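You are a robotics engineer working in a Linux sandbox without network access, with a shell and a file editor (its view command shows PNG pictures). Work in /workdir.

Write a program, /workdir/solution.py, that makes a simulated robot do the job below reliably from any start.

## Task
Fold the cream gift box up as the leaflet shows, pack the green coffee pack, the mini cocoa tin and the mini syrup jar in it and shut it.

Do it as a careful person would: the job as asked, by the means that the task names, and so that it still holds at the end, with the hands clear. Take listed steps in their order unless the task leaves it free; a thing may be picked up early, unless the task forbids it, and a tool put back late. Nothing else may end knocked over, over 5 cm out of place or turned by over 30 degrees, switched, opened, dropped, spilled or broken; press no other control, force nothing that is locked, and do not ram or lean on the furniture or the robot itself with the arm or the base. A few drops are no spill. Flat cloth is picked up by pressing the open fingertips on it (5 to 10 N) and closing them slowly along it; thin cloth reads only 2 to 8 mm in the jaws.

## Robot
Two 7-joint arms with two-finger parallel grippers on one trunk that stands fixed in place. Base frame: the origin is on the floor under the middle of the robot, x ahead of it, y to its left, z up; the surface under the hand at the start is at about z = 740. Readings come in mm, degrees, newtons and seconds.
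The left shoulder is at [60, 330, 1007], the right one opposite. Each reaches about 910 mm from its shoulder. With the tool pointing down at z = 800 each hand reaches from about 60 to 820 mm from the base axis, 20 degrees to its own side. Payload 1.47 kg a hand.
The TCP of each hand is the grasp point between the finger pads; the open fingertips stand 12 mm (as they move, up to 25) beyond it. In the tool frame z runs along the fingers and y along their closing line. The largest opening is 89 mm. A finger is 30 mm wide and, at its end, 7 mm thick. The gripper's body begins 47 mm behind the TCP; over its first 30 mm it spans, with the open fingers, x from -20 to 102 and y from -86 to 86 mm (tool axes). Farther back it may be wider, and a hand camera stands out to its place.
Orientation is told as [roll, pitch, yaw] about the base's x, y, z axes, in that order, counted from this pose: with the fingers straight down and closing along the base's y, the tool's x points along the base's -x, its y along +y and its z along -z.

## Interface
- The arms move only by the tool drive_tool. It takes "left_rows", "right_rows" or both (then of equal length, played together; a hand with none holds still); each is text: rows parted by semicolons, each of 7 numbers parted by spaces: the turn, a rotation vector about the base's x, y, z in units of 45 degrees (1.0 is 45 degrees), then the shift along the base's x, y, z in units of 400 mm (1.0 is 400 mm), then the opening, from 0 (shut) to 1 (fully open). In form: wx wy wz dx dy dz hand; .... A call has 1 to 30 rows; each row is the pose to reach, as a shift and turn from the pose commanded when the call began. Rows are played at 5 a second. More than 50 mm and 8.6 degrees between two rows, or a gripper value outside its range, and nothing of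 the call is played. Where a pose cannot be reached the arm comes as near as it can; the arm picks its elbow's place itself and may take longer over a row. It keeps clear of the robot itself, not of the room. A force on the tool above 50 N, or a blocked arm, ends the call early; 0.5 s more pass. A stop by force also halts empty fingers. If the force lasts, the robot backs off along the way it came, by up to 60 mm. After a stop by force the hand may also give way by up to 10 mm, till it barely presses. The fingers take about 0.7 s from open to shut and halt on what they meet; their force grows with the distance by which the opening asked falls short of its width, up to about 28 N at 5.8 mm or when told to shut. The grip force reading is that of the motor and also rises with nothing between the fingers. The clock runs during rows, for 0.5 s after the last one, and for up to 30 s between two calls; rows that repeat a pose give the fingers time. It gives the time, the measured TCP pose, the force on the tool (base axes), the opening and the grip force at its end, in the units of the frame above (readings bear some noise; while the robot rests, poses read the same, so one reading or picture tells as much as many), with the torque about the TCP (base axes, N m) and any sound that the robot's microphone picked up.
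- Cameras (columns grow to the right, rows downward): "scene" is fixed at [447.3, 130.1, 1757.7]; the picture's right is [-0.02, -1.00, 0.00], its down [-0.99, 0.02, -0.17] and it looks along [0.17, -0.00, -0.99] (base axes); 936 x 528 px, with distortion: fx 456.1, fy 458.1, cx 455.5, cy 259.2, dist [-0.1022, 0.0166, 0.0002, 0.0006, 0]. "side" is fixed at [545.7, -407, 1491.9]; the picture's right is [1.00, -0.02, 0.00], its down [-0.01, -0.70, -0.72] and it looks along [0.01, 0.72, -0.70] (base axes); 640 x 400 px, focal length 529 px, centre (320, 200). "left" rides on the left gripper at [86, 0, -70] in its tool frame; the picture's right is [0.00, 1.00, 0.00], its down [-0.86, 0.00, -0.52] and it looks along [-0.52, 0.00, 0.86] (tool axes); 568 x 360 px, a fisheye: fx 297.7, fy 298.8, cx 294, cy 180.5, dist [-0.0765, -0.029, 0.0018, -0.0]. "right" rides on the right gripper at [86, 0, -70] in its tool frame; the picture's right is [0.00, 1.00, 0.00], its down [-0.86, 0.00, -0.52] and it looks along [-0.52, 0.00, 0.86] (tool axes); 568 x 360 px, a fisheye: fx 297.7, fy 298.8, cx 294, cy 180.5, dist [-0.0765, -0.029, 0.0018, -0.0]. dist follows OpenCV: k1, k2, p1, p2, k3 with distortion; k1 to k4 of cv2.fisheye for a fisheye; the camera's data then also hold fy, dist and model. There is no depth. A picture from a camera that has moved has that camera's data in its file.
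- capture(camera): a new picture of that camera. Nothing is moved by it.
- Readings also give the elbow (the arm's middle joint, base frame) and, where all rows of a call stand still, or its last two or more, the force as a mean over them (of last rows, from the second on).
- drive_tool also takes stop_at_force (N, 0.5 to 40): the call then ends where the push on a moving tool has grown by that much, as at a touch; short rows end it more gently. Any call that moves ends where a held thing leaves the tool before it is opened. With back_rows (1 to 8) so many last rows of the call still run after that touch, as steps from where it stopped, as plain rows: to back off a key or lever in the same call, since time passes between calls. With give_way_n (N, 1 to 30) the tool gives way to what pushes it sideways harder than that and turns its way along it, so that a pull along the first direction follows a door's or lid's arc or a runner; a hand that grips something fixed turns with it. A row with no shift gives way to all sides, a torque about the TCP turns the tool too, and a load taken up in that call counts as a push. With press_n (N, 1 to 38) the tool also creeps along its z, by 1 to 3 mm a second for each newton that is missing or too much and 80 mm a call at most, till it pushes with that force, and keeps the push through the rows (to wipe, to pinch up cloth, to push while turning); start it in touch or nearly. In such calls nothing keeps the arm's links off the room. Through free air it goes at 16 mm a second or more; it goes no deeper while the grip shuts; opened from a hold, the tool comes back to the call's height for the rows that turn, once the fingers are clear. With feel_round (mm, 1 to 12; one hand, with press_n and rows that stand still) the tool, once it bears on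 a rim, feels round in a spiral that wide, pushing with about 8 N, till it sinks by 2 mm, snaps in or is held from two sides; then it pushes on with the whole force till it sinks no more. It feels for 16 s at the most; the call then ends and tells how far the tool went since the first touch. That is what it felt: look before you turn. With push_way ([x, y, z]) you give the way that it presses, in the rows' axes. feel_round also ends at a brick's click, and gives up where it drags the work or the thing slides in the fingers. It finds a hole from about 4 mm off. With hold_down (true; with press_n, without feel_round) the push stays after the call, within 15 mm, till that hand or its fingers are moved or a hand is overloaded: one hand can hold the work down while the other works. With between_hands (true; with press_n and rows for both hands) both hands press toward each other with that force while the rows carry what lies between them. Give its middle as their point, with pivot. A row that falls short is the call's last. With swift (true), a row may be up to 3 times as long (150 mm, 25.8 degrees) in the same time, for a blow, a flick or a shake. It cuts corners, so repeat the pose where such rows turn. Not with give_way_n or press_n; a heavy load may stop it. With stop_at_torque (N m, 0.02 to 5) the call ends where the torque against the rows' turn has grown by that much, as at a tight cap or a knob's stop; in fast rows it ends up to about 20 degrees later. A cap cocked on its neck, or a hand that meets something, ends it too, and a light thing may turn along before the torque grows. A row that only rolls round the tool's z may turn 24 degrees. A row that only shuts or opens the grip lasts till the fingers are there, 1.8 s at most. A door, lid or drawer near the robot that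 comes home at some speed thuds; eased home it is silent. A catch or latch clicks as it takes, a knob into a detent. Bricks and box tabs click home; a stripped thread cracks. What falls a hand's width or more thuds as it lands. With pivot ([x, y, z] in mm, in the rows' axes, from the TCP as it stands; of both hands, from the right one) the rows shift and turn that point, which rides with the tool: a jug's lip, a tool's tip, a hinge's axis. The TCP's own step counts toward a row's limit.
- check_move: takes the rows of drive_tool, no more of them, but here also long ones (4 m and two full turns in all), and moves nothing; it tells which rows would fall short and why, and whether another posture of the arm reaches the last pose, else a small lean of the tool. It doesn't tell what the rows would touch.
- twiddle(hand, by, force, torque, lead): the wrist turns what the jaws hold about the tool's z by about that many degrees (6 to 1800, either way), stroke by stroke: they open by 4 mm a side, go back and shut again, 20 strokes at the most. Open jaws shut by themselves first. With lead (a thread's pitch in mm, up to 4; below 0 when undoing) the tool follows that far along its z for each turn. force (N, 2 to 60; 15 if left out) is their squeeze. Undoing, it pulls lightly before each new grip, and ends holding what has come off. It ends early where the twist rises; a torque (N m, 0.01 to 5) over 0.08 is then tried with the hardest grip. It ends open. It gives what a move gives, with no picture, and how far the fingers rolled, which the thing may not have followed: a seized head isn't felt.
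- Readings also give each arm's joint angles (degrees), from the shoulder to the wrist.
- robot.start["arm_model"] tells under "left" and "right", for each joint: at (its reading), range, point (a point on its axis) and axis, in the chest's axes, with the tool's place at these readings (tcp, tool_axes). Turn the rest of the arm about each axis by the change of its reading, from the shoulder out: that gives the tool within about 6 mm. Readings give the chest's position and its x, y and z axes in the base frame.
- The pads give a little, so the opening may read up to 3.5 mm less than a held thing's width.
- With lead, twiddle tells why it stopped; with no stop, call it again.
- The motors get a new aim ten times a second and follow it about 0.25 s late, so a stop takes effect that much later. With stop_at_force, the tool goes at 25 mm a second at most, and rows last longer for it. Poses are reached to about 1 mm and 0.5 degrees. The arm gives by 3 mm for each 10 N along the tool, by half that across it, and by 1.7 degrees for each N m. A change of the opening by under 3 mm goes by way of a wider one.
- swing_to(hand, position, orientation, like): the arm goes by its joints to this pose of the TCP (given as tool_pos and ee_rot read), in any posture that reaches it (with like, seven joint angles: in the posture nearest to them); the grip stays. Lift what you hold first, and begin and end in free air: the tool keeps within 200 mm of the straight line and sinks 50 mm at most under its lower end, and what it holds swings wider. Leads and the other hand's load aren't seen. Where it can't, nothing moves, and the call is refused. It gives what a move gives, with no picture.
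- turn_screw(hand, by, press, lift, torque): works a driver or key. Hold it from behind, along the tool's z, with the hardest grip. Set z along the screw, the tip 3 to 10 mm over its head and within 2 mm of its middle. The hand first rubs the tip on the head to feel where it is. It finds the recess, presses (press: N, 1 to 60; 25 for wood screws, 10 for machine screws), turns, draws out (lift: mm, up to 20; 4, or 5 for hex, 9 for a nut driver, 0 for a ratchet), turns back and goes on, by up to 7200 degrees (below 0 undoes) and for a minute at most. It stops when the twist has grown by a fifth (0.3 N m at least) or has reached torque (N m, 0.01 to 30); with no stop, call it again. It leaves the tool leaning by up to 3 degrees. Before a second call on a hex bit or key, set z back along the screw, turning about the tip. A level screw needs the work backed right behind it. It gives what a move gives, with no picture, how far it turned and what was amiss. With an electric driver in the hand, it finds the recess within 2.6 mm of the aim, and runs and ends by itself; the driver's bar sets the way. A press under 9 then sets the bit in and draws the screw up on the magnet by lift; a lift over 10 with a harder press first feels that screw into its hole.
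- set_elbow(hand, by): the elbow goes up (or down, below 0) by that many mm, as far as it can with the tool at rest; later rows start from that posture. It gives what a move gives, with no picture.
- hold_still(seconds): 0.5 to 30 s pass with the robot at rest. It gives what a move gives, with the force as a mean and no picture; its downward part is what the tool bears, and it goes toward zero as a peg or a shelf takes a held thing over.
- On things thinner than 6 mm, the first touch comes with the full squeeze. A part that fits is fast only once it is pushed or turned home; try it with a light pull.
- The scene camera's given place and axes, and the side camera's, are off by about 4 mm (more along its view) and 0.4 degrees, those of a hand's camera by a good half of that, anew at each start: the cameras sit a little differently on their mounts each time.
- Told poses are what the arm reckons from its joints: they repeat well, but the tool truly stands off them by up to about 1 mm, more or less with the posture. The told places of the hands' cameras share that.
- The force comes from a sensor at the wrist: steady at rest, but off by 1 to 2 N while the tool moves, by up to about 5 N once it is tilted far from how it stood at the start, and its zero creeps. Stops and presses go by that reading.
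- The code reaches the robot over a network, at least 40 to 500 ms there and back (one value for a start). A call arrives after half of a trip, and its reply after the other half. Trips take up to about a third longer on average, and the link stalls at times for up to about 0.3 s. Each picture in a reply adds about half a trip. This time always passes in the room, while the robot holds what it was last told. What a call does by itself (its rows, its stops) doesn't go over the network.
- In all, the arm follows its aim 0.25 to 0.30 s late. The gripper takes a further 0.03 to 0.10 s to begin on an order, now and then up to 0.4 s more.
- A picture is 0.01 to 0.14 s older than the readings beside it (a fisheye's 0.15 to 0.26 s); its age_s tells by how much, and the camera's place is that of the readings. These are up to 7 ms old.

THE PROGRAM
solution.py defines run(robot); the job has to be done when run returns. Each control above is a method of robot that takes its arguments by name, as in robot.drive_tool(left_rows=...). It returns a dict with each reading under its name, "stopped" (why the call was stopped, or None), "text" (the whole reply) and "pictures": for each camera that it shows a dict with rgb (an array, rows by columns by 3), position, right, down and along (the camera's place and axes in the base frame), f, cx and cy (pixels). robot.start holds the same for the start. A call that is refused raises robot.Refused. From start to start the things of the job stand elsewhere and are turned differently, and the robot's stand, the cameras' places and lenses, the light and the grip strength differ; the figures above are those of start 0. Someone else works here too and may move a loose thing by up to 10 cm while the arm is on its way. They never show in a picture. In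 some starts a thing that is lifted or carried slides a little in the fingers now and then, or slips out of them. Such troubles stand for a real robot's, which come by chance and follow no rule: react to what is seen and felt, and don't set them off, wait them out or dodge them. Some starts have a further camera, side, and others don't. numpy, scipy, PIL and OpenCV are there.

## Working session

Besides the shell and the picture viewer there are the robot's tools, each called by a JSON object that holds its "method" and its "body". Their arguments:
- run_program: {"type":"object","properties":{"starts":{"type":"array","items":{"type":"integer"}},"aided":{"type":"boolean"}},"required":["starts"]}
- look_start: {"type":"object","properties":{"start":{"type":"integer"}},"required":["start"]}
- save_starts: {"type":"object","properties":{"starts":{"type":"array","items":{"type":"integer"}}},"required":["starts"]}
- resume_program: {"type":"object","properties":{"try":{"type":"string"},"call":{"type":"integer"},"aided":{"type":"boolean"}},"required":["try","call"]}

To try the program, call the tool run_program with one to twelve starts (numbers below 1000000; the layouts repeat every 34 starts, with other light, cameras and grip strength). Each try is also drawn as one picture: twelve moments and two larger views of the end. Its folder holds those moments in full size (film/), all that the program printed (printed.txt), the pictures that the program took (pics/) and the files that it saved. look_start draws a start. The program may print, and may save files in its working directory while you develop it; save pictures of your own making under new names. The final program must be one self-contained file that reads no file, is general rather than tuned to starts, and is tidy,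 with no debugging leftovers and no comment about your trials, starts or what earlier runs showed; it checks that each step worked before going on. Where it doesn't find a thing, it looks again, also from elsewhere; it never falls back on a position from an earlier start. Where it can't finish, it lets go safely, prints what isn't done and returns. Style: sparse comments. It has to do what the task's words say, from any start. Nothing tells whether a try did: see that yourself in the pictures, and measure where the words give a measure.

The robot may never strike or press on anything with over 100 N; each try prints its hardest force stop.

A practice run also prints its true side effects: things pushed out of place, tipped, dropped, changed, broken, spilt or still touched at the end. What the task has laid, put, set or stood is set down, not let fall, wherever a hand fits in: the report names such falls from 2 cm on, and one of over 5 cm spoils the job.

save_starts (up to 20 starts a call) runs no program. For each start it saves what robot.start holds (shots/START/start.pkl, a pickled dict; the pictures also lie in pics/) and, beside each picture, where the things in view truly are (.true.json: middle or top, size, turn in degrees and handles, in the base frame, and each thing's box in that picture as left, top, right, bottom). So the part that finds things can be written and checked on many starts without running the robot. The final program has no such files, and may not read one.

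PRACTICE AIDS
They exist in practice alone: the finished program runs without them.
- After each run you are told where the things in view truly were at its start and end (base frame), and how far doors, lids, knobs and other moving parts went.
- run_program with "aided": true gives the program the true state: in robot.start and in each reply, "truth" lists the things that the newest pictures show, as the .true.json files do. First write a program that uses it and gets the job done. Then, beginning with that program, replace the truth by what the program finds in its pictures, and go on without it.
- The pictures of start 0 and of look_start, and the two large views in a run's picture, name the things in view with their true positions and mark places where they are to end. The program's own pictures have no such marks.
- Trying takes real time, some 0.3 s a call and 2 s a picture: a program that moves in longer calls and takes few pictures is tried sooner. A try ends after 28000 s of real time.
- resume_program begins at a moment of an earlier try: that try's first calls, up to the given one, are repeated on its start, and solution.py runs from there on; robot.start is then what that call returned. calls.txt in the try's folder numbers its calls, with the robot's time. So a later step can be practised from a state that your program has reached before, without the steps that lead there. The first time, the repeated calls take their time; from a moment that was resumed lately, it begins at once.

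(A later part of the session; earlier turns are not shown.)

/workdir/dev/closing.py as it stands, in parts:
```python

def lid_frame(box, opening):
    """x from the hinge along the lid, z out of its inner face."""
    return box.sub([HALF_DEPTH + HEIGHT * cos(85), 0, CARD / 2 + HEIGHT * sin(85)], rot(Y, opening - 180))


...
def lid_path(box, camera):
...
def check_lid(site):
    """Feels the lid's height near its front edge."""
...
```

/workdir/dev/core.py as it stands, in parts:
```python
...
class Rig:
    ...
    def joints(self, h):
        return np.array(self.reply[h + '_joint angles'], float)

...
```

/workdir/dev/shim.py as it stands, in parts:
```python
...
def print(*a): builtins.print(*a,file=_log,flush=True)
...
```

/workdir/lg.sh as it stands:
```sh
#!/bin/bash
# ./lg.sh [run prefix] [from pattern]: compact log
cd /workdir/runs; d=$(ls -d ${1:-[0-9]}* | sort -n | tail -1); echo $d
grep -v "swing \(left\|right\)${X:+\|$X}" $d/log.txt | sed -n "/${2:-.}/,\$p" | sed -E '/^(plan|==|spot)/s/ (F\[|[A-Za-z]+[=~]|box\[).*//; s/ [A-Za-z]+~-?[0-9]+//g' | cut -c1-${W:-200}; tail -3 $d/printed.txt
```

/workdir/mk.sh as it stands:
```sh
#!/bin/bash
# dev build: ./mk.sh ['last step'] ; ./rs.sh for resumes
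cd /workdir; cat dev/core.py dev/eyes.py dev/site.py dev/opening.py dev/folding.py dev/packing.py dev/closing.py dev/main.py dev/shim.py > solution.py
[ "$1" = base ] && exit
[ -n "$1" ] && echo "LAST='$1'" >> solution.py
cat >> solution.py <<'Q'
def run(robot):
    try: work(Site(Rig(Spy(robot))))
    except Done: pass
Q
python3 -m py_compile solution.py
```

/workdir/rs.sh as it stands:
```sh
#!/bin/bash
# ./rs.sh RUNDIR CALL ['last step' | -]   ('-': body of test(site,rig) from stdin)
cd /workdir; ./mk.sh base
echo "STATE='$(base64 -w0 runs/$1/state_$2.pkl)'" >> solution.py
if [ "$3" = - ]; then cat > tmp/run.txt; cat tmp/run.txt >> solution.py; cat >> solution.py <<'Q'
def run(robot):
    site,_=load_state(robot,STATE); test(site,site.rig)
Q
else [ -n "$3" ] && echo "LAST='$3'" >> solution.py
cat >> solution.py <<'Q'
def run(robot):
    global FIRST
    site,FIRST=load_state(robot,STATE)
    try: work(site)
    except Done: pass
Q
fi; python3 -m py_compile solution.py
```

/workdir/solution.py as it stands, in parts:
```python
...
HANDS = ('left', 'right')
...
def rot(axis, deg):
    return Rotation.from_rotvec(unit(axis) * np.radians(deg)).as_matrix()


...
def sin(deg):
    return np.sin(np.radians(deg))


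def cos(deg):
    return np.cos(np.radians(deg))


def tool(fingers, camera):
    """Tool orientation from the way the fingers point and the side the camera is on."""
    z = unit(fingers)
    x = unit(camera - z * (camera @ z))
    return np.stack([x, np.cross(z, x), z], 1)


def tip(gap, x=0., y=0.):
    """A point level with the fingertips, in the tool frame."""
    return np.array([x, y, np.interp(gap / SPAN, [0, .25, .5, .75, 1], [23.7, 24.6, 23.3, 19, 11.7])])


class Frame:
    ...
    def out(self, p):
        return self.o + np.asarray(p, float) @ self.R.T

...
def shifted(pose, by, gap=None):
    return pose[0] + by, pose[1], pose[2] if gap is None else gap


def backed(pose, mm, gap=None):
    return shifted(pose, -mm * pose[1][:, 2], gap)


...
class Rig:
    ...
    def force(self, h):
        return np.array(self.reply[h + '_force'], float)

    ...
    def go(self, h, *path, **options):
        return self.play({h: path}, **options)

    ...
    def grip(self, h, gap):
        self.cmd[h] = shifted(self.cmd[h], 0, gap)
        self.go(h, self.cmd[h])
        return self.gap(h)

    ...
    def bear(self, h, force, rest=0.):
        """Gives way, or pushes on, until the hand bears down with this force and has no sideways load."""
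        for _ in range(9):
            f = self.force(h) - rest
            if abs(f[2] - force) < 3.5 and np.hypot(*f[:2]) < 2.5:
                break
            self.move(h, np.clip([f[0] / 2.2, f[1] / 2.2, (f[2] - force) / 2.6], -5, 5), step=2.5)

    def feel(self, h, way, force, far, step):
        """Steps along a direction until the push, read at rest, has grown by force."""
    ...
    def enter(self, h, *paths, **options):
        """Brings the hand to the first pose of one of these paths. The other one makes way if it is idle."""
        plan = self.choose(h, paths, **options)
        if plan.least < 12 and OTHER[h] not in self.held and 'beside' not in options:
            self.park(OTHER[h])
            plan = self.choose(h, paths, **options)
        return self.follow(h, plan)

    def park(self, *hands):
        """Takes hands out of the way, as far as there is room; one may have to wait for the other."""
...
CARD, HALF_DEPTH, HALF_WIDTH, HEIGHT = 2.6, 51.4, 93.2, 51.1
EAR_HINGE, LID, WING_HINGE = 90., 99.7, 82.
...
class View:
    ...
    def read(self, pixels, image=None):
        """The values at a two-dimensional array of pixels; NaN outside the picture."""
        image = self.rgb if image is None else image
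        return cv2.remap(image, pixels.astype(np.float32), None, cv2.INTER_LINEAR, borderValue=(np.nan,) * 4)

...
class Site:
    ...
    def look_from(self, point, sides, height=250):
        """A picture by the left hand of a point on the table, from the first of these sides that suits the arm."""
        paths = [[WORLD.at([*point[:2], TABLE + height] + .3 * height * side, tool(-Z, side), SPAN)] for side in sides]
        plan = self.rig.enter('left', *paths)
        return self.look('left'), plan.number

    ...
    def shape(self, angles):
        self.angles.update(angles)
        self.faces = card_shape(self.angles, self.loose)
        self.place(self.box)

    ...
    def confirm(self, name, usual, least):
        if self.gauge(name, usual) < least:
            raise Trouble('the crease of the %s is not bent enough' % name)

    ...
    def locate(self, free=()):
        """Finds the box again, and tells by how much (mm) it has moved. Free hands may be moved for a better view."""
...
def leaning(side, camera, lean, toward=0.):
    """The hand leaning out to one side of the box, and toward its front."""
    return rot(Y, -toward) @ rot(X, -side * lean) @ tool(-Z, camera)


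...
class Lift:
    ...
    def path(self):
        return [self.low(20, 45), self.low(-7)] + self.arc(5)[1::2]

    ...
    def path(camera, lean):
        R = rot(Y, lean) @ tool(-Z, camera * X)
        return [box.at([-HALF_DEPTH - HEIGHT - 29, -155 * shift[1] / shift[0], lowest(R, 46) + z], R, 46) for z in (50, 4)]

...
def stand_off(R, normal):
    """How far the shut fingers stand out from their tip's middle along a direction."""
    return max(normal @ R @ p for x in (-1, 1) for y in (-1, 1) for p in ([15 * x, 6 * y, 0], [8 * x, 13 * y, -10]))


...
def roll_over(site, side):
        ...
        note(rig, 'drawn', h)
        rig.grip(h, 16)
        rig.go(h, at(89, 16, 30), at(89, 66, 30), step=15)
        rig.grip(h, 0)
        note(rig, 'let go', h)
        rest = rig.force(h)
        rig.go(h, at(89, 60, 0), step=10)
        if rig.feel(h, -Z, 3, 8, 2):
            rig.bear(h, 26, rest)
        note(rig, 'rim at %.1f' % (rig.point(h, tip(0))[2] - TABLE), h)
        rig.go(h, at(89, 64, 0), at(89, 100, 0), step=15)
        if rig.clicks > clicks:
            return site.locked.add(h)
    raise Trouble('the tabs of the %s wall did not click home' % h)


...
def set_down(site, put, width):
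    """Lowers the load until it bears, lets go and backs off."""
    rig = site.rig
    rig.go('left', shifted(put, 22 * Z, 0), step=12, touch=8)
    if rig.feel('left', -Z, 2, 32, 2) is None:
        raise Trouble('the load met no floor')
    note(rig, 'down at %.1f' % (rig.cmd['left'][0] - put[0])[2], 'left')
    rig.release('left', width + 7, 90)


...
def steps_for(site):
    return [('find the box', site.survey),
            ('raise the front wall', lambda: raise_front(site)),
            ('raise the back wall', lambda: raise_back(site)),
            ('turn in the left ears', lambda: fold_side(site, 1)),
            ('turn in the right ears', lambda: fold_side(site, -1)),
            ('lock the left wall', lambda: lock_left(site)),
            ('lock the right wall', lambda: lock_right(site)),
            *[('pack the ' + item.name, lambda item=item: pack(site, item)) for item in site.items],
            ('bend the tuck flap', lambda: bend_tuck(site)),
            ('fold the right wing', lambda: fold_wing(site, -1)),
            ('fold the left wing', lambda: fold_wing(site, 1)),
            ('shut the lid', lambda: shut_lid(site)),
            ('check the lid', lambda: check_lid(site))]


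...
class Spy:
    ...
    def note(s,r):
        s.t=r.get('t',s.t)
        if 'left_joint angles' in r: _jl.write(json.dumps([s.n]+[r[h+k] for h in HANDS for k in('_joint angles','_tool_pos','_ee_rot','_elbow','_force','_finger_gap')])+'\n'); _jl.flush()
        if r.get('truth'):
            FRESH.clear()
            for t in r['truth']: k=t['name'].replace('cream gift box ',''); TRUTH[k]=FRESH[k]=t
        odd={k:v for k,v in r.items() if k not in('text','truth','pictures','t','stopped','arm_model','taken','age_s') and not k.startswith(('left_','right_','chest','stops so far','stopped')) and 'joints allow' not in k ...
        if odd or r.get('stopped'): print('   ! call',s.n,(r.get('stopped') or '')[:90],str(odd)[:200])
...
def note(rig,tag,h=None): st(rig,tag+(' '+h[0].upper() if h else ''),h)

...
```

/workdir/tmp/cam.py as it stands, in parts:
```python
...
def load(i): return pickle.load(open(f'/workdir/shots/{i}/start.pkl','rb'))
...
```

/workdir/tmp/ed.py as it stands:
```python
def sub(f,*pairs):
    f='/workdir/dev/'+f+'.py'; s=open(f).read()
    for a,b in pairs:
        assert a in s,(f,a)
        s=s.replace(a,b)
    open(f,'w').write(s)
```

```bash
cd /workdir; X='^plan' ./lg.sh | sed -E 's/ (Lfe|Lbe|Rfe|Rbe)=[0-9]+//g'
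```

```text
052_start8
== lock the left wall c137 t238
locate [464.7  16.8] 0.2 share 0.53/0.56 c139 t238 F=90 B=62 Lo=35 Ro=36 box[465, 16, 742] 0 t0
take pair of ears R c143 t249 F[ 0.  -0.6  0. ] gap3.0/25.1 F=90 Lo=35 Ro=36 box[466, 16, 742] 0 t0
ears R c161 t266 F[-0.2  1.7  6.1] gap3.0/25.7 F=91 Lo=27 Ro=28 box[464, 16, 741] 0 t0
gauge back 87 (42/2) c163 t266 F=91 Lo=27 Ro=29 box[464, 16, 741] 0 t0
locate [462.6  16.8] 0.4 share 0.31/0.30 c167 t270 F=91 B=85 Ro=29 box[464, 16, 742] 0 t0
gauge front 93 (43/1) c169 t270 F=91 B=85 Ro=29 box[464, 16, 742] 0 t0
down L c174 t284 F[ 0.6 -1.7  2.2] gap36.1/1.0 Lo=89 Lt=97 Li=54 Ro=29 box[465, 15, 741] 0 t0
squeezed L c176 t288 F[-1.  -0.3 -0.1] gap9.5/6.5 Lo=90 Lt=71 Li=109 Ro=29 box[464, 17, 742] 0 t0
   ! call 178  {'heard': 'click'}
drawn L c180 t293 F[ 2.  -1.3  7.1] gap9.5/7.1 Lo=90 Lt=81 Li=100 Ro=29 box[464, 17, 741] 0 t0
let go L c183 t297 F[ 0.2 -0.4  0. ] gap0.0/22.5 Lo=90 Lt=81 Li=98 Ro=29 box[464, 17, 742] 0 t0
rim at 55.8 L c190 t304 F[-1.  0. 24.] gap0.0/22.5 Lo=90 Lt=95 Li=84 Ro=29 box[464, 16, 741] 0 t0
== lock the right wall c191 t305
locate [462.5  16.7] 0.5 share 0.36/0.33 c193 t305 Lo=89 Lt=95 Li=84 Ro=29 box[463, 16, 742] 0 t0
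take side wall L c198 t321 F[-0.1 -0.8  0.3] gap9.5/28.2 Lo=90 Lt=95 Li=86 Ro=29 box[463, 16, 742] 0 t0
locate [464.3  16.2] 0.7 share 0.39/0.40 c203 t325 F=85 Lo=90 Lt=95 Li=86 box[464, 15, 741] 0 t0
down R c208 t339 F[-0.2  0.9  2.3] gap36.9/0.2 Lo=90 Lt=95 Li=86 Ro=88 Rt=95 Ri=55 box[465, 16, 741] 1 t0
squeezed R c210 t344 F[-0.3 -2.2  1.1] gap9.5/6.8 Lo=90 Lt=95 Li=86 Ro=90 Rt=71 Ri=109 box[464, 16, 742] 1 t0
   ! call 211  {'heard': 'click'}
drawn R c214 t348 F[-0.7  0.1 10.5] gap9.1/6.6 Lo=90 Lt=95 Li=86 Ro=90 Rt=81 Ri=99 box[465, 16, 741] 1 t0
let go R c217 t352 F[-0.3  0.1  0.4] gap0.0/22.4 Lo=90 Lt=95 Li=86 Ro=89 Rt=81 Ri=98 box[464, 16, 741] 1 t0
rim at 55.2 R c225 t359 F[-0.2  1.4 24.2] gap0.0/22.4 Lo=90 Lt=95 Li=86 Ro=90 Rt=94 Ri=85 box[464, 16, 741] 1 t0
== pack the coffee pack c231 t372
spot coffee pack [603.  448.7] -1 1.00 c232 t372
spot coffee pack [605.9 448.6] -1 0.63 c236 t380
take coffee pack L c239 t386 F[-0.1 -0.1  2.5] gap41.4/27.4 Lo=89 Lt=93 Li=86 Ro=89 Rt=94 box[463, 15, 741] 1 t0
locate [464.  15.] 0.8 share 0.73/0.73 c242 t390 F=85 B=85 Lo=89 Lt=93 Li=86 Rt=94 box[463, 15, 741] 1 t0
down at -2.0 L c256 t405 F[-1.1  1.1  4.8] gap41.0/28.0 F=85 B=85 Lo=89 Lt=93 Li=86 Rt=94 Ri=85 box[463, 15, 741] 1 t0
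== pack the cocoa tin c258 t408
spot cocoa tin [521.  353.2] 0 1.00 c259 t408
spot cocoa tin [522.8 351.9] -2 1.00 c261 t411
take cocoa tin L c264 t417 F[-0.2 -0.2  0.5] gap43.3/27.4 F=85 B=85 Lo=89 Lt=93 Li=86 box[463, 17, 741] 0 t0
locate [464.   17.4] 0.6 share 0.49/0.50 c267 t419 F=85 B=85 Lo=89 Lt=93 Li=86 Rt=94 box[463, 17, 741] 0 t0
down at 6.0 L c277 t432 F[-0.6  0.3  2.1] gap43.3/27.8 F=85 B=85 Lt=93 Li=86 Ro=89 Rt=94 Ri=85 box[463, 17, 741] 0 t0
== pack the syrup jar c279 t434
spot syrup jar [666.8 304.2] 7 0.68 c280 t434
spot syrup jar [667.7 301.1] 10 0.47 c282 t438
take syrup jar L c285 t444 F[0.1 0.1 0.3] gap39.5/27.4 F=85 B=85 Lo=89 Lt=93 Li=86 box[463, 17, 741] 0 t0
locate [464.1  17.2] 0.7 share 0.63/0.64 c288 t447 F=85 B=85 Lo=89 Lt=93 Li=86 Rt=94 box[463, 17, 741] 0 t0
down at -2.0 L c302 t463 F[-1.1  0.9  3.5] gap39.5/27.8 F=85 B=85 Lt=93 Li=86 Ro=89 Rt=94 Ri=85 box[463, 17, 741] 0 t0
== bend the tuck flap c304 t466
locate [462.7  16.7] 0.7 share 0.82/0.86 c306 t466 F=85 B=85 Lt=93 Ro=89 Rt=94 Ri=85 box[463, 17, 741] 0 t0
take side wall L c309 t472 F[-0.1  0.4  0.5] gap9.5/27.9 F=85 B=85 Lo=90 Lt=93 Li=87 Ri=85 box[463, 16, 741] 1 t0
take tuck flap R c315 t485 F[-1.1  0.4  0.1] gap3.0/24.7 F=85 B=85 Lo=90 Lt=93 Li=88 box[464, 16, 741] 1 t0
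== fold the right wing c320 t496
locate [465.2  15.8] 1.1 share 0.65/0.63 c322 t496 F=85 tuck=53 Lo=89 Lt=92 Li=87 Rt=94 box[465, 16, 741] 1 t0
take tuck flap L c325 t505 F[-0.2 -0.3  0.8] gap3.0/25.1 F=85 B=85 lid=2 tuck=56 Ro=89 Rt=94 Ri=85 box[465, 15, 741] 1 t0
wing R c328 t516 F[-6.3 -2.4  1.4] gap0.0/22.4 F=85 B=85 tuck=58 Ro=89 Rt=94 Ri=86 Rw=172 box[465, 16, 742] 2 t0
gauge right wing 90 (17/0) c339 t530 F=85 B=85 tuck=54 Ro=89 Rt=94 Ri=86 Rw=90 box[466, 16, 741] 1 t0
== fold the left wing c339 t530
locate [465.7  15.6] 1.4 share 0.97/0.97 c341 t530 F=85 B=85 tuck=54 Ro=89 Rt=94 Ri=86 Rw=90 box[466, 16, 741] 1 t0
take tuck flap R c347 t545 F[-1.7  0.9  0.6] gap2.7/25.0 F=85 B=85 lid=2 tuck=57 Lo=89 Lt=92 Li=88 Rw=90 box[467, 16, 742] 1 t0
wing L c350 t555 F[-4.2  2.1  1.4] gap0.0/22.6 F=85 B=85 tuck=58 Lo=89 Lt=92 Li=88 Lw=172 Rw=90 box[467, 15, 742] 1 t0
gauge left wing 92 (27/14) c361 t574 F=85 tuck=54 Lo=89 Lt=92 Li=88 Lw=89 Rt=94 Rw=90 box[467, 15, 741] 1 t0
== shut the lid c361 t574
locate [466.6  15.2] 1.5 share 0.82/0.82 c363 t574 F=85 tuck=54 Lo=89 Lt=92 Li=88 Lw=89 Rt=94 Rw=90 box[467, 15, 741] 1 t0
lid R c368 t596 F[-13.1  -5.6  22.1] gap44.5/10.3 F=84 B=90 lid=65 tuck=91 Lo=89 Lt=91 Li=88 Lw=89 Rw=90 box[473, 17, 741] 1 t0
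lid R c369 t598 F[-3.7 -2.4 12.1] gap61.6/3.4 F=89 B=92 lid=83 tuck=58 Lo=89 Lt=91 Li=88 Lw=89 Rw=90 box[470, 16, 741] 2 t0
   ! call 370 stopped in row 3 (right hand): the held thing left the tool; the commanded pose is now the {}
== check the lid c372 t602
lid at 75.7 R c377 t609 F[-1.3 -0.4  6.4] gap6.5/27.5 F=84 B=91 lid=94 tuck=-68 Lo=89 Lt=91 Li=88 Lw=89 box[505, 6, 741] 2 t0
Trouble in the step "check the lid": the lid is not shut
== check the lid c382 t619
lid at 62.3 R c395 t633 F[-0.7  0.5  3. ] gap0.0/21.8 F=84 B=91 lid=78 tuck=-16 Lo=89 Lt=91 Li=88 Lw=89 Rw=90 box[424, -21, 741] 2 t0
Trouble in the step "check the lid": the lid is not shut
== check the lid c398 t639
lid at 69.0 R c406 t649 F[-0.5  0.6  2.5] gap0.0/22.8 F=84 B=91 lid=69 tuck=-16 Lo=89 Lt=91 Li=88 Lw=89 Rw=90 box[424, -21, 741] 2 t0
Trouble in the step "check the lid": the lid is not shut
Not done: check the lid
```

View /workdir/runs/052_start8/film.png

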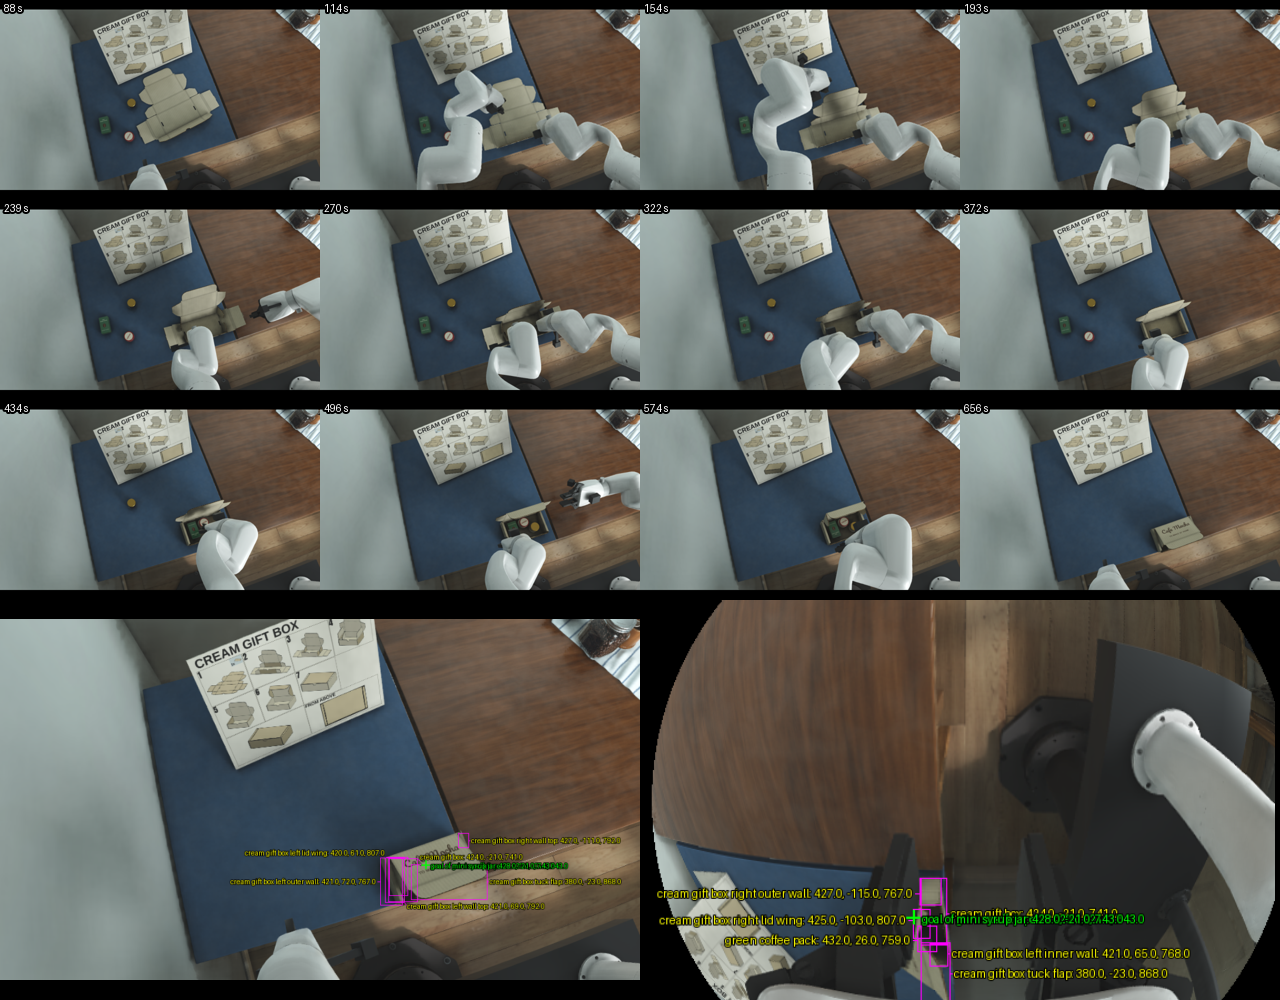

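```bash
cd /workdir; grep -v "swing \(left\|right\)" runs/044_start0/log.txt | sed -E 's/ [A-Za-z]+~-?[0-9]+//g; s/ (Lfe|Lbe|Rfe|Rbe|Lo|Ro|Lt|Rt|Li|Ri)=[0-9]+//g' | grep -v taken | cut -c1-170 | tail -32; grep -n "def lid_path" -B2 -A48 dev_ctx4/steps.py | head -90; sed -n 12,30p dev/eyes.py
```

```text
[468.2 -15.3 740. ] -0.09536188753103543
   enter right 0 39
   enter left 0 21
stop c6 t509 F[-1.6 -0.5  0.6] gap0.0 F=83 B=84 tuck=56 Lw=93 Rw=95 box[467, -15, 741] 0 t0
lid [-1.4 -0.5  0.6] c7 t510 F[-0.5  0.4  0.6] gap40.9 F=83 B=84 tuck=56 Lw=93 Rw=95 box[467, -15, 741] 0 t0
lid [-1.4 -0.5  0.7] c8 t512 F[-0.5  0.7  1.8] gap40.9 F=83 B=84 lid=2 tuck=59 Lw=93 Rw=95 box[467, -15, 741] 0 t0
lid [-1.4 -0.6  0.7] c9 t513 F[-1.   0.3  2.6] gap39.1 F=83 B=84 lid=2 tuck=74 Lw=93 Rw=95 box[467, -15, 741] 0 t0
lid [-1.3 -0.6  0.6] c10 t514 F[-0.4  0.   3.4] gap33.6 F=83 B=84 lid=4 tuck=87 Lw=93 Rw=95 box[467, -15, 741] 0 t0
lid [-1.3 -0.7  0.6] c13 t516 F[-0.2 -0.2  4. ] gap29.9 F=83 B=84 lid=11 tuck=97 Lw=93 Rw=95 box[467, -15, 741] 0 t0
lid [-1.3 -0.8  0.8] c14 t517 F[-0.8 -0.2  4.4] gap31.6 F=83 B=89 lid=14 tuck=102 Lw=93 Rw=95 box[467, -15, 741] 0 t0
lid [-1.1 -0.7  0.8] c15 t519 F[-1.2  0.   4.8] gap35.1 B=92 lid=19 tuck=104 Lw=93 Rw=95 box[467, -15, 741] 0 t0
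lid [-1.3 -0.5  0.6] c16 t520 F[-0.6  1.4  5. ] gap39.1 F=83 B=92 lid=26 tuck=106 Lw=93 Rw=95 box[467, -15, 741] 0 t0
lid [-1.4 -0.7  0.8] c17 t521 F[-0.3  0.9  3.5] gap39.7 F=83 B=92 lid=37 tuck=108 Lw=93 Rw=95 box[467, -15, 741] 0 t0
lid [-1.3 -0.5  0.7] c18 t522 F[-1.7 -0.6  4. ] gap39.7 F=83 B=92 lid=47 tuck=109 Lw=93 Rw=95 box[468, -16, 741] 0 t0
lid [-1.2 -0.5  0.6] c21 t524 F[-0.9 -0.7  3.2] gap39.7 F=83 B=92 lid=55 tuck=108 Lw=93 Rw=95 box[468, -16, 741] 0 t0
lid [ 0.2 -0.1  1.1] c22 t525 F[-3.  0.  2.] gap42.3 F=83 B=92 lid=63 tuck=98 Lw=93 Rw=95 box[472, -16, 741] 0 t0
lid [ 0.2 -0.2  1.3] c23 t526 F[-1.9  0.8  1.5] gap46.4 F=83 B=92 lid=69 tuck=97 Lw=93 Rw=95 box[473, -16, 741] 0 t0
lid [-1.3 -0.5  0.7] c26 t527 F[-0.1  0.2  3.8] gap60.9 F=83 B=92 lid=67 tuck=97 Lw=93 Rw=95 box[468, -15, 741] 1 t0
lid [-1.3 -0.6  0.7] c27 t528 F[-0.3  1.4  3.5] gap60.9 F=83 B=92 lid=78 tuck=96 Lw=93 Rw=95 box[468, -15, 741] 1 t0
lid [-1.2 -0.6  0.6] c28 t529 F[-0.9  1.4  3.3] gap60.3 F=83 B=92 lid=87 tuck=91 Lw=93 Rw=95 box[468, -15, 741] 1 t0
free c32 t531 F[-0.9  0.5  0.4] gap60.3 F=83 B=92 lid=87 tuck=91 Lw=93 box[468, -15, 741] 1 t0
end c33 t531 F=83 B=92 lid=87 tuck=91 Lw=93 box[468, -15, 741] 1 t0
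333-
334-
335:def lid_path(box, camera):
336-    def at(opening, x, z, gap, finger):
337-        slant = np.clip(40, 65 - opening, 97 - opening)
338-        R = tool([-cos(slant), 0, sin(slant)], camera)
339-        return lid_frame(box, opening).at([x, 10, z], R, gap, tip(gap, 0, finger * np.sign(R[2, 1]) * gap / 2))
340-
341-    def corner(opening, bend, wide=0., r=27.):
342-        gap = (r * sin(bend) + CARD) / cos(np.clip(40, 65 - opening, 97 - opening)) + wide
343-        return at(opening, LID + r * cos(bend) + CARD / 2, r * sin(bend), gap, 1)
344-
345-    take = [backed(corner(95, 56, 16), 55), corner(95, 56, 16), corner(95, 75, 10), corner(93, 90, 4)]
346-    swing = [corner(o, 100) for o in (85, 75, 65, 55, 45, 36, 29, 23, 18)]
347-    return take + swing + [at(o, LID - 30, -CARD / 2, 60, -1) for o in (17, 8, 0)]
348-
349-
350-def shut_lid(rig, box):
351-    """The right hand takes the corner of lid and tuck between its fingers; the left one backs the box."""
352-    paths = [lid_path(box, camera) for camera in (-Y, Y)]
353-    path = paths[rig.enter('right', *paths)]
354-    R = rot(Z, -25) @ leaning(1, X, 60, -15)
355-    stop = box.at([HALF_DEPTH + 4.5 + stand_off(R, -X), 22, 33], R, 0)
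356-    rig.enter('left', [shifted(stop, box.R @ [25, 50, 50]), shifted(stop, box.R @ [12, 0, 0]), stop], beside=path)
357-    rig.go('left', shifted(stop, box.R @ [12, 0, 0]), stop, step=20)
358-    st(rig,'stop','left')
359-    for k,p in enumerate(path):
360-        rig.go('right', p, step=12, turn=5); st(rig,'lid %s'%rig.force('left'),'right')
361-        if k in (3,9,12,15): snap(rig,'side','s%d'%k); snap(rig,'right','r%d'%k)
362-    rig.go('right', backed(rig.cmd['right'], 50), step=12)
363-    snap(rig,'side','s20'); st(rig,'free','right')
def panels():
    """Name, parent, hinge point, hinge axis and outline of each panel of the flat blank."""
    top = HALF_DEPTH + HEIGHT
    yield 'base', None, (0, 0), X, mirrored([(-52, 93.2), (52, 93.2)])
    yield 'front', 'base', (-HALF_DEPTH, 0), Y, mirrored([(-91, 3), (-94, 8), (-102, 11), (-102, 91), (-51, 91)])
    yield 'back', 'base', (HALF_DEPTH, 0), -Y, mirrored([(51, 90), (top, 90)])
    yield 'lid', 'back', (top, 0), -Y, mirrored([(top, 82), (top + LID, 82)])
    yield 'tuck', 'lid', (top + LID, 0), -Y, mirrored([(202, 77), (227, 77), (237, 74.3), (244.3, 67), (247, 57)])
    for side, hand in HAND.items():
        for name, parent, hinge, outline in (
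                ('front ear', 'front', EAR_HINGE, [(-54, 90), (-54, 138), (-85, 138), (-99, 114), (-100, 90)]),
                ('back ear', 'back', EAR_HINGE, [(54, 90), (54, 138), (85, 138), (99, 114), (100, 90)]),
                ('wall', 'base', HALF_WIDTH, [(-52.5, 93), (-52.5, 144.3), (52.5, 144.3), (52.5, 93)]),
                ('rim', hand + ' wall', 144.3, [(-52, 144), (-49, 151.1), (49, 151.1), (52, 144)]),
                ('inner wall', hand + ' rim', 151.1, [(-49, 151), (-46, 201.5), (46, 201.5), (49, 151)]),
                ('wing', 'lid', WING_HINGE, [(106, 82), (110, 95), (120, 105), (150, 124), (181, 124), (196, 82)])):
            yield hand + ' ' + name, parent, (0, side * hinge), side * X, [(x, side * y) for x, y in outline]
```

```bash
cd /workdir; ls runs/052_start8/*.pkl | tr '\n' ' '; python3 - <<'P'
import pickle
for n in (258,279,304,361):
    d=pickle.load(open('runs/052_start8/state_%d.pkl'%n,'rb'))
    print(n,d['box'][0])
    for k,t in d['truth'].items():
        if k in('cream gift box','green coffee pack','mini cocoa tin','mini syrup jar','inside'): print('  ',k,{a:b for a,b in t.items() if a in('centre','size','tilt','yaw','top')})
P
sed -n '55,245p' dev/eyes.py; python3 - <<'P'
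import json,numpy as np
np.set_printoptions(precision=1,suppress=True,linewidth=200)
for l in open('/workdir/runs/052_start8/joints.txt'):
    r=json.loads(l)
    if 267<=r[0]<=279:
        print(r[0],'L',np.array(r[2]),np.array(r[5]),r[6])
P
```

```text
runs/052_start8/state_137.pkl runs/052_start8/state_191.pkl runs/052_start8/state_231.pkl runs/052_start8/state_258.pkl runs/052_start8/state_279.pkl runs/052_start8/state_304.pkl runs/052_start8/state_320.pkl runs/052_start8/state_339.pkl runs/052_start8/state_361.pkl runs/052_start8/state_372.pkl runs/052_start8/state_382.pkl runs/052_start8/state_398.pkl 258 [464.0328356025092, 14.987999341029566, 740.0]
   cream gift box {'centre': [463.0, 17.0, 741.0], 'size': [186.0, 103.0, 3.0], 'yaw': -90.0, 'tilt': 0}
   green coffee pack {'centre': [468.0, 62.0, 759.0], 'size': [42.0, 75.0, 32.0], 'yaw': -89.0, 'tilt': 0}
   inside {'top': [467.0, 17.0, 743.0], 'size': [142.0, 76.0], 'yaw': -90.0}
   mini cocoa tin {'centre': [523.0, 353.0, 758.0], 'size': [44.0, 44.0, 37.0], 'yaw': -46.0, 'tilt': 0}
   mini syrup jar {'centre': [669.0, 302.0, 760.0], 'size': [40.0, 40.0, 40.0], 'yaw': 159.0, 'tilt': 0}
279 [463.99885446792723, 17.42334585501678, 740.0]
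   cream gift box {'centre': [463.0, 17.0, 741.0], 'size': [186.0, 103.0, 3.0], 'yaw': -90.0, 'tilt': 0}
   green coffee pack {'centre': [467.0, 65.0, 759.0], 'size': [42.0, 75.0, 32.0], 'yaw': -88.0, 'tilt': 0}
   inside {'top': [467.0, 17.0, 743.0], 'size': [142.0, 76.0], 'yaw': -90.0}
   mini cocoa tin {'centre': [486.0, 10.0, 761.0], 'size': [44.0, 44.0, 37.0], 'yaw': -78.0, 'tilt': 0}
   mini syrup jar {'centre': [669.0, 302.0, 760.0], 'size': [40.0, 40.0, 40.0], 'yaw': 159.0, 'tilt': 0}
304 [464.0709975049158, 17.196594296967103, 740.0]
   cream gift box {'centre': [463.0, 17.0, 741.0], 'size': [186.0, 103.0, 3.0], 'yaw': -90.0, 'tilt': 0}
   green coffee pack {'centre': [467.0, 65.0, 759.0], 'size': [42.0, 75.0, 32.0], 'yaw': -88.0, 'tilt': 0}
   inside {'top': [467.0, 17.0, 743.0], 'size': [142.0, 76.0], 'yaw': -90.0}
   mini cocoa tin {'centre': [486.0, 10.0, 761.0], 'size': [44.0, 44.0, 37.0], 'yaw': -78.0, 'tilt': 0}
   mini syrup jar {'centre': [451.0, -30.0, 763.0], 'size': [40.0, 40.0, 40.0], 'yaw': 129.0, 'tilt': 0}
361 [465.65776666816913, 15.627341423183044, 740.0]
   cream gift box {'centre': [467.0, 15.0, 741.0], 'size': [186.0, 103.0, 3.0], 'yaw': -89.0, 'tilt': 0}
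   green coffee pack {'centre': [470.0, 63.0, 759.0], 'size': [42.0, 75.0, 32.0], 'yaw': -88.0, 'tilt': 0}
   inside {'top': [471.0, 15.0, 743.0], 'size': [142.0, 76.0], 'yaw': -89.0}
   mini cocoa tin {'centre': [490.0, 8.0, 761.0], 'size': [44.0, 44.0, 37.0], 'yaw': -78.0, 'tilt': 0}
   mini syrup jar {'centre': [455.0, -32.0, 763.0], 'size': [40.0, 40.0, 40.0], 'yaw': 129.0, 'tilt': 0}


def yellowness(rgb):
    """Low on the blue table and higher on everything that lies on it, in light and shade alike."""
    level = np.log(rgb + 6)
    return (level[..., 0] + level[..., 1]) / 2 - level[..., 2]


class View:
    """A picture. The mount is the camera's error: a shift (mm) and a turn (degrees) in its own axes."""

    def __init__(self, picture, mount):
        self.data, self.mount = picture, mount
        self.rgb = picture['rgb'].astype(np.float32)
        self.told = Frame(picture['position'], np.stack([picture[k] for k in ('right', 'down', 'along')], 1))

    def pixels(self, points):
        camera = self.told.sub(self.mount[:3], Rotation.from_rotvec(np.radians(self.mount[3:])).as_matrix())
        x, y, z = np.moveaxis(camera.into(points), -1, 0)
        k = self.data.get('dist', np.zeros(5))
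        off = np.hypot(x, y) + 1e-9
        if self.data.get('model') == 'fisheye':
            r = np.minimum(np.arctan2(off, z), 1.3)
            gain = r * np.polyval([*k[3::-1], 1], r * r) / off
            x, y = x * gain, y * gain
        else:
            z = np.maximum(z, off / 1.7)
            x, y, r2 = x / z, y / z, (off / z) ** 2
            gain = np.polyval([k[4], k[1], k[0], 1], r2)
            x, y = (x * gain + 2 * k[2] * x * y + k[3] * (r2 + 2 * x * x), y * gain + 2 * k[3] * x * y + k[2] * (r2 + 2 * y * y))
        f = self.data['f']
        return np.stack([f * x + self.data['cx'], self.data.get('fy', f) * y + self.data['cy']], -1)

    def read(self, pixels, image=None):
        """The values at a two-dimensional array of pixels; NaN outside the picture."""
        image = self.rgb if image is None else image
        return cv2.remap(image, pixels.astype(np.float32), None, cv2.INTER_LINEAR, borderValue=(np.nan,) * 4)

    def cover(self, faces, frame):
        mask = np.zeros(self.rgb.shape[:2], np.uint8)
        for face, _ in faces:
            corners = np.concatenate([np.linspace(a, b, 5)[:-1] for a, b in zip(face, np.roll(face, -1, 0))])
            cv2.fillPoly(mask, [(self.pixels(frame.out(corners)) * 16).astype(np.int32)], 1, shift=4)
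        return mask.astype(np.float32)

    def contour(self, faces, frame):
        """The points of the trusted faces that lie on the silhouette, their pixels and the outward normals there."""
        points, ways = (np.concatenate(k) for k in zip(*[ring(face, 6) for face, sure in faces if sure]))
        at = self.pixels(frame.out(points))
        way = self.pixels(frame.out(points + ways)) - at
        normal = way[:, ::-1] * [1, -1] / (np.linalg.norm(way, axis=1, keepdims=True) + 1e-9)
        covered = self.read(at[:, None] + normal[:, None] * np.array([-3, -1.2, 1.2, 3])[:, None], self.cover(faces, frame))
        behind, ahead = covered[:, :2].mean(1), covered[:, 2:].mean(1)
        keep = np.abs(behind - ahead) > .85
        return points[keep], at[keep], (normal * np.sign(behind - ahead)[:, None])[keep]

    def edges(self, faces, frame, reach):
        """Where the silhouette's points truly meet the table, within reach (mm); and how many were looked for."""
        points, at, normal = self.contour(faces, frame)
        if not len(points):
            return points, at, normal, 0
        n = int(reach * self.data['f'] / np.linalg.norm(self.told.o - frame.o)) + 2
        steps = np.arange(-n - 4, n + 5)
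        rgb = self.read(at[:, None] + normal[:, None] * steps[:, None])
        yellow = ndimage.uniform_filter1d(np.nan_to_num(yellowness(rgb), nan=9), 3)
        inside, outside = yellow[:, 1:-7], yellow[:, 7:-1]
        table = np.percentile(outside.min(1), 25)
        fall = np.where((outside < table + .25) & (inside < 3), np.minimum(inside - outside, .5), 0)
        linear = np.nan_to_num(rgb[..., :2].mean(-1) - np.exp(table) * rgb[..., 2])
        slope = np.maximum(linear[:, 3:-5] - linear[:, 5:-3], 0) * (fall > .22)
        best = np.argmax(fall * (1 + slope / (slope.max(1, keepdims=True) + 1)) - .1 * np.abs(steps[4:-4]) / n, 1)
        weight = slope ** 2 * (np.abs(np.arange(2 * n + 1) - best[:, None]) <= 2)
        found = weight.sum(1) > 0
        shift = weight @ steps[4:-4] / (weight.sum(1) + 1e-9)
        return points[found], (at + normal * shift[:, None])[found], normal[found], len(points)


def met(views, faces, frame):
    """How many points of a shape's silhouette lie on edges in the pictures."""
    seen = [view.edges(faces, frame, 3) for view in views]
    return sum((np.abs(((view.pixels(frame.out(points)) - at) * normal).sum(1)) < 1.5).sum()
               for view, (points, at, normal, _) in zip(views, seen))


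def fit(views, faces, frame, reach=12., calibrate=False):
    """Lays a shape's silhouette on the pictures. Gives its frame and the share of the silhouette that was met."""
    mounts = list({id(view.mount): view.mount for view in views}.values()) if calibrate else []
    doubt = np.tile([3, 3, 3, .3, .3, .3], len(mounts))
    for far in (reach, reach / 2, 3, 2):
        seen = [view.edges(faces, frame, far) for view in views]

        def misses(x):
            for mount, value in zip(mounts, x[3:].reshape(-1, 6)):
                mount[:] = value
            pose = Frame.flat(*x[:3])
            return np.concatenate([((view.pixels(pose.out(points)) - at) * normal).sum(1)
                                   for view, (points, at, normal, _) in zip(views, seen)])

        def cost(x):
            e = misses(x) / (.5 + far / 6)
            return np.r_[np.sign(e) * np.sqrt(np.log1p(e * e)), (x[:3] - start[:3]) / 4, 2 * x[3:] / doubt]

        start = np.concatenate([frame.o[:2], [frame.yaw], *mounts])
        x = optimize.least_squares(cost, start, max_nfev=15).x
        frame, e = Frame.flat(*x[:3]), misses(x)
    return frame, (np.abs(e) < 1.5).sum() / max(sum(k[3] for k in seen), 1)


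class Chart:
    """A picture redrawn on a level plane: rows run along x, columns along y."""
    CELL = 3.
    CORNER = np.array([120., -420.])
    POINTS = CORNER + CELL * np.moveaxis(np.mgrid[:380, :380], 0, -1)

    def __init__(self, view, height=0.):
        self.view = view
        self.pixels = view.pixels(np.dstack([self.POINTS, np.full(self.POINTS.shape[:2], TABLE + height)]))
        self.rgb = view.read(self.pixels, cv2.GaussianBlur(view.rgb, (0, 0), .7))
        yellow, red = yellowness(self.rgb), np.log((self.rgb[..., 0] + 6) / (self.rgb[..., 1] + 6))
        lit = np.where(self.rgb.max(-1) > 25, yellow, np.nan)[70:260, 130:330]
        table = yellow < np.nanpercentile(lit, 8) + .1
        self.yellow, self.red = yellow - np.median(yellow[table]), red - np.median(red[table])
        self.blue = self.yellow < .14

    def edges(self):
        """The blue table's front, right and left edge."""
        blue = ndimage.binary_opening(self.blue, iterations=3)
        rows, columns = (np.flatnonzero(blue.sum(axis) > 25) for axis in (1, 0))
        return (*self.POINTS[rows[0], columns[0]] - self.CELL / 2, self.POINTS[0, columns[-1], 1])

    def within(self, front, right, left, depth):
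        x, y = np.moveaxis(self.POINTS, -1, 0)
        return (x > front) & (x < front + depth) & (y > right) & (y < left)

    def shadow(self, faces, frame):
        """The cells that a shape hides, with a margin."""
        return ndimage.binary_dilation(self.view.read(self.pixels, self.view.cover(faces, frame)) > .5, iterations=4)

    def leaflet(self, allowed):
        """The middle of the leaflet's foot, with x running away from it."""
        labels, _ = ndimage.label(ndimage.binary_opening(~self.blue & allowed, iterations=5))
        far = labels[np.flatnonzero(allowed.any(1))[-8]]
        if not far.any():
            return None
        hull = cv2.convexHull(self.POINTS[labels == np.bincount(far[far > 0]).argmax()].astype(np.float32))[:, 0]
        sides = [(a, b) for a, b in zip(hull, np.roll(hull, -1, 0)) if a[1] - b[1] > 2 * abs(a[0] - b[0])]
        a, b = max(sides, key=lambda side: side[0][1] - side[1][1])
        foot = Frame.flat(*a, np.degrees(np.arctan2(b[0] - a[0], a[1] - b[1])))
        x, y, _ = foot.into(np.c_[hull, np.full(len(hull), TABLE)]).T
        return foot.sub([0, (y[x < 25].min() + y[x < 25].max()) / 2, 0])

    def spot(self, item, allowed):
        """Where the most of an item's colour lies amid blue, if there is enough of it."""
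        colour = ndimage.uniform_filter((item.colour(self.yellow, self.red) & allowed).astype(float), 13)
        blue = self.blue.astype(float)
        around = (ndimage.uniform_filter(blue, 37) * 37 ** 2 - ndimage.uniform_filter(blue, 25) * 25 ** 2) / (37 ** 2 - 25 ** 2)
        score = ndimage.gaussian_filter(colour, 3) * (around > .3)
        return self.POINTS[np.unravel_index(score.argmax(), score.shape)] if score.max() > item.share else None

    def search(self, faces, near, yaws, allowed):
        """The frame at which a shape's silhouette best parts something from the table."""
        image = np.nan_to_num(np.clip(self.yellow - .25, -.2, .2)).astype(np.float32)
        cell, best = np.round((near - self.CORNER) / self.CELL).astype(int), (-np.inf, None)
        half = int(max(np.abs(face).max() for face, _ in faces) * 1.25 / self.CELL) + 6
        patch = np.dstack([self.POINTS[tuple(cell)] + self.CELL * np.moveaxis(np.mgrid[-half:half + 1, -half:half + 1], 0, -1),
                           np.full((2 * half + 1,) * 2, TABLE)])
        padded, pixels = np.pad(image, half), self.view.pixels(patch)
        for yaw in yaws:
            mask = np.nan_to_num(self.view.read(pixels, self.view.cover(faces, Frame.flat(*self.POINTS[tuple(cell)], yaw))))
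            score = cv2.matchTemplate(padded, mask - cv2.GaussianBlur(mask, (0, 0), 4), cv2.TM_CCORR) * allowed
            if score.max() > best[0]:
                best = score.max(), Frame.flat(*self.POINTS[np.unravel_index(score.argmax(), score.shape)], yaw)
        return best[1]


class Item:
    """Something to pack: its size, its place in the box and its colour against the table's."""

    def __init__(self, name, size, slot, share, colour):
        self.name, self.size, self.slot, self.share, self.colour = name, size, slot, share, colour
        self.round = size[0] == size[1]
        self.radius = size[0] / 2 if self.round else np.hypot(*size[:2]) / 2
        self.frame, self.packed = None, False
        corners = [(cos(a), sin(a)) for a in range(0, 360, 20)] if self.round else [(1, 1), (-1, 1), (-1, -1), (1, -1)]
        self.faces = prism(np.array(corners) * size[:2] / 2, size[2])


def goods():
    return [Item('coffee pack', (75, 42, 32), (4, 46), .3, lambda yellow, red: (yellow > .2) & (red < .2 * yellow)),
            Item('cocoa tin', (44, 44, 37), (21, -8), .07, lambda yellow, red: (red > .4) & (red > .8 * yellow)),
            Item('syrup jar', (40, 40, 40), (-15, -47), .25, lambda yellow, red: (yellow > .68) & (red < .58 * yellow))]
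268 L [479.3   8.9 851.7] [-0.3 -0.3 -0.2] 43.3
269 L [479.8   9.9 806.5] [-0.1 -0.3 -0.2] 43.3
270 L [479.6   9.9 804.1] [ 0.  -0.4 -0.5] 43.3
271 L [479.5  10.2 801.6] [ 0.2 -0.1  0. ] 43.3
272 L [479.7   9.9 800.4] [ 0.  -0.1 -0.2] 43.3
273 L [479.7   9.7 798.5] [ 0.2 -0.1  0. ] 43.3
274 L [479.9   9.9 796. ] [ 0.1 -0.1  0.1] 43.3
275 L [479.8   9.8 794.5] [ 0.1 -0.1  0.2] 43.3
276 L [479.4   9.8 791.9] [-0.2  0.   0.1] 43.3
277 L [479.7   9.9 791.3] [-0.6  0.3  2.1] 43.3
278 L [479.5   9.9 789.9] [0.1 0.1 0.3] 51.3
279 L [454.7   9.  877.1] [ 0.1 -0.2  0.7] 51.3
```

```bash
cd /workdir; python3 - <<'P'
import sys; sys.path.insert(0,'tmp')
from ed import sub
s=open('dev/closing.py').read()
s=s[:s.index('def lid_path')]+'''def lid_path(box, camera, start, back):
    """Poses that take the corner of lid and tuck, swing it down, lead the tuck in and press the lid shut."""
    def slant(opening):
        return np.clip(40, 65 - opening, 97 - opening)

    def at(opening, x, z, gap, finger):
        R = tool([-cos(slant(opening)), 0, sin(slant(opening))], camera)
        lid = lid_frame(box, opening, np.interp(start - opening, [8, 25], [back, 92]))
        return lid.at([x, 10, z], R, gap, tip(gap, 0, finger * np.sign(R[2, 1]) * gap / 2))

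    def corner(opening, bend, wide=0.):
        gap = (27 * sin(bend) + CARD) / cos(slant(opening)) + wide
        return at(opening, LID + 27 * cos(bend) + CARD / 2, 27 * sin(bend), gap, 1)

    take = [backed(corner(start, 56, 16), 55), corner(start, 56, 16), corner(start, 75, 10), corner(start - 2, 90, 4)]
    swing = [corner(opening, np.interp(opening, [45, 80], [120, 100])) for opening in (85, 75, 65, 55, 45) if opening < start - 5]
    lead = [corner(36, 122), corner(29, 122), corner(23, 118), corner(19, 108)]
    return take + swing + lead + [at(opening, LID - 26, -CARD / 2, 60, -1) for opening in (17, 8, -1)]


def shut_lid(site):
    """The right hand takes the corner of lid and tuck between its fingers; the left one backs the box."""
    site.locate(HANDS)
    rig, box, back = site.rig, site.box, site.angles['back']
    start = 180 - back - site.angles.get('lid', 0)
    paths = [lid_path(box, camera, start, back) for camera in (-Y, Y)]
    if start < 27:
        paths = [[backed(path[-3], 50)] + path[-3:] for path in paths]
    plan = rig.enter('right', *paths)
    R = rot(Z, -25) @ leaning(1, X, 60, -15)
    stop = box.at([HALF_DEPTH + 33 * cos(back) + 1.6 + stand_off(R, -X), 22, 33], R, 0)
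    way = [shifted(stop, box.R @ by) for by in ([25, 50, 50], [12, 0, 0], [0, 0, 0])]
    rig.enter('left', way, beside=plan)
    rig.go('left', *way[1:], step=20)
    rest = rig.force('right')[2]
    rig.go('right', *plan.path[:-6], step=9, turn=4)
    for pose in plan.path[-6:]:
        rig.go('right', pose, step=6, turn=4)
        note(rig, 'lid', 'right')
        if rig.force('right')[2] - rest > 12:
            break
    rig.grip('right', 66)
    rig.go('right', backed(rig.cmd['right'], 60), step=12)
    rig.go('left', *way[1::-1], step=20)
    site.shape({'back': 91, 'lid': 87})
    rig.park('right')
    site.look_from(box.out([0, -110, 0]), [box.R @ side for side in (-Y, rot(Z, -35) @ -Y, rot(Z, 35) @ -Y)], 230)
    site.locate()
    site.confirm('lid', 87, 81)
'''
s=s.replace('''def lid_frame(box, opening):
    """x from the hinge along the lid, z out of its inner face."""
    return box.sub([HALF_DEPTH + HEIGHT * cos(85), 0, CARD / 2 + HEIGHT * sin(85)], rot(Y, opening - 180))''','''def lid_frame(box, opening, back=85):
    """x from the hinge along the lid, z out of its inner face."""
    return box.sub([HALF_DEPTH + HEIGHT * cos(back), 0, CARD / 2 + HEIGHT * sin(back)], rot(Y, opening - 180))''')
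open('dev/closing.py','w').write(s)
sub('main',("""lambda: shut_lid(site)),
            ('check the lid', lambda: check_lid(site))]""","lambda: shut_lid(site))]"))
sub('folding',("""            rig.bear(h, 26, rest)
""","""            rig.bear(h, 13 if rig.clicks > clicks else 26, rest)
"""))
sub('packing',("rig.feel('left', -Z, 2, 32, 2)","rig.feel('left', -Z, 2.5, 32, 2)"))
P
./rs.sh 052_start8 361; sed -i "s/rig.go('right', \*plan.path\[:-6\], step=9, turn=4)/[(rig.go('right', p, step=9, turn=4), note(rig,'sw %s'%rig.force('left'),'right')) for p in plan.path[:-6]]/" solution.py
```

```text
(no output)
```

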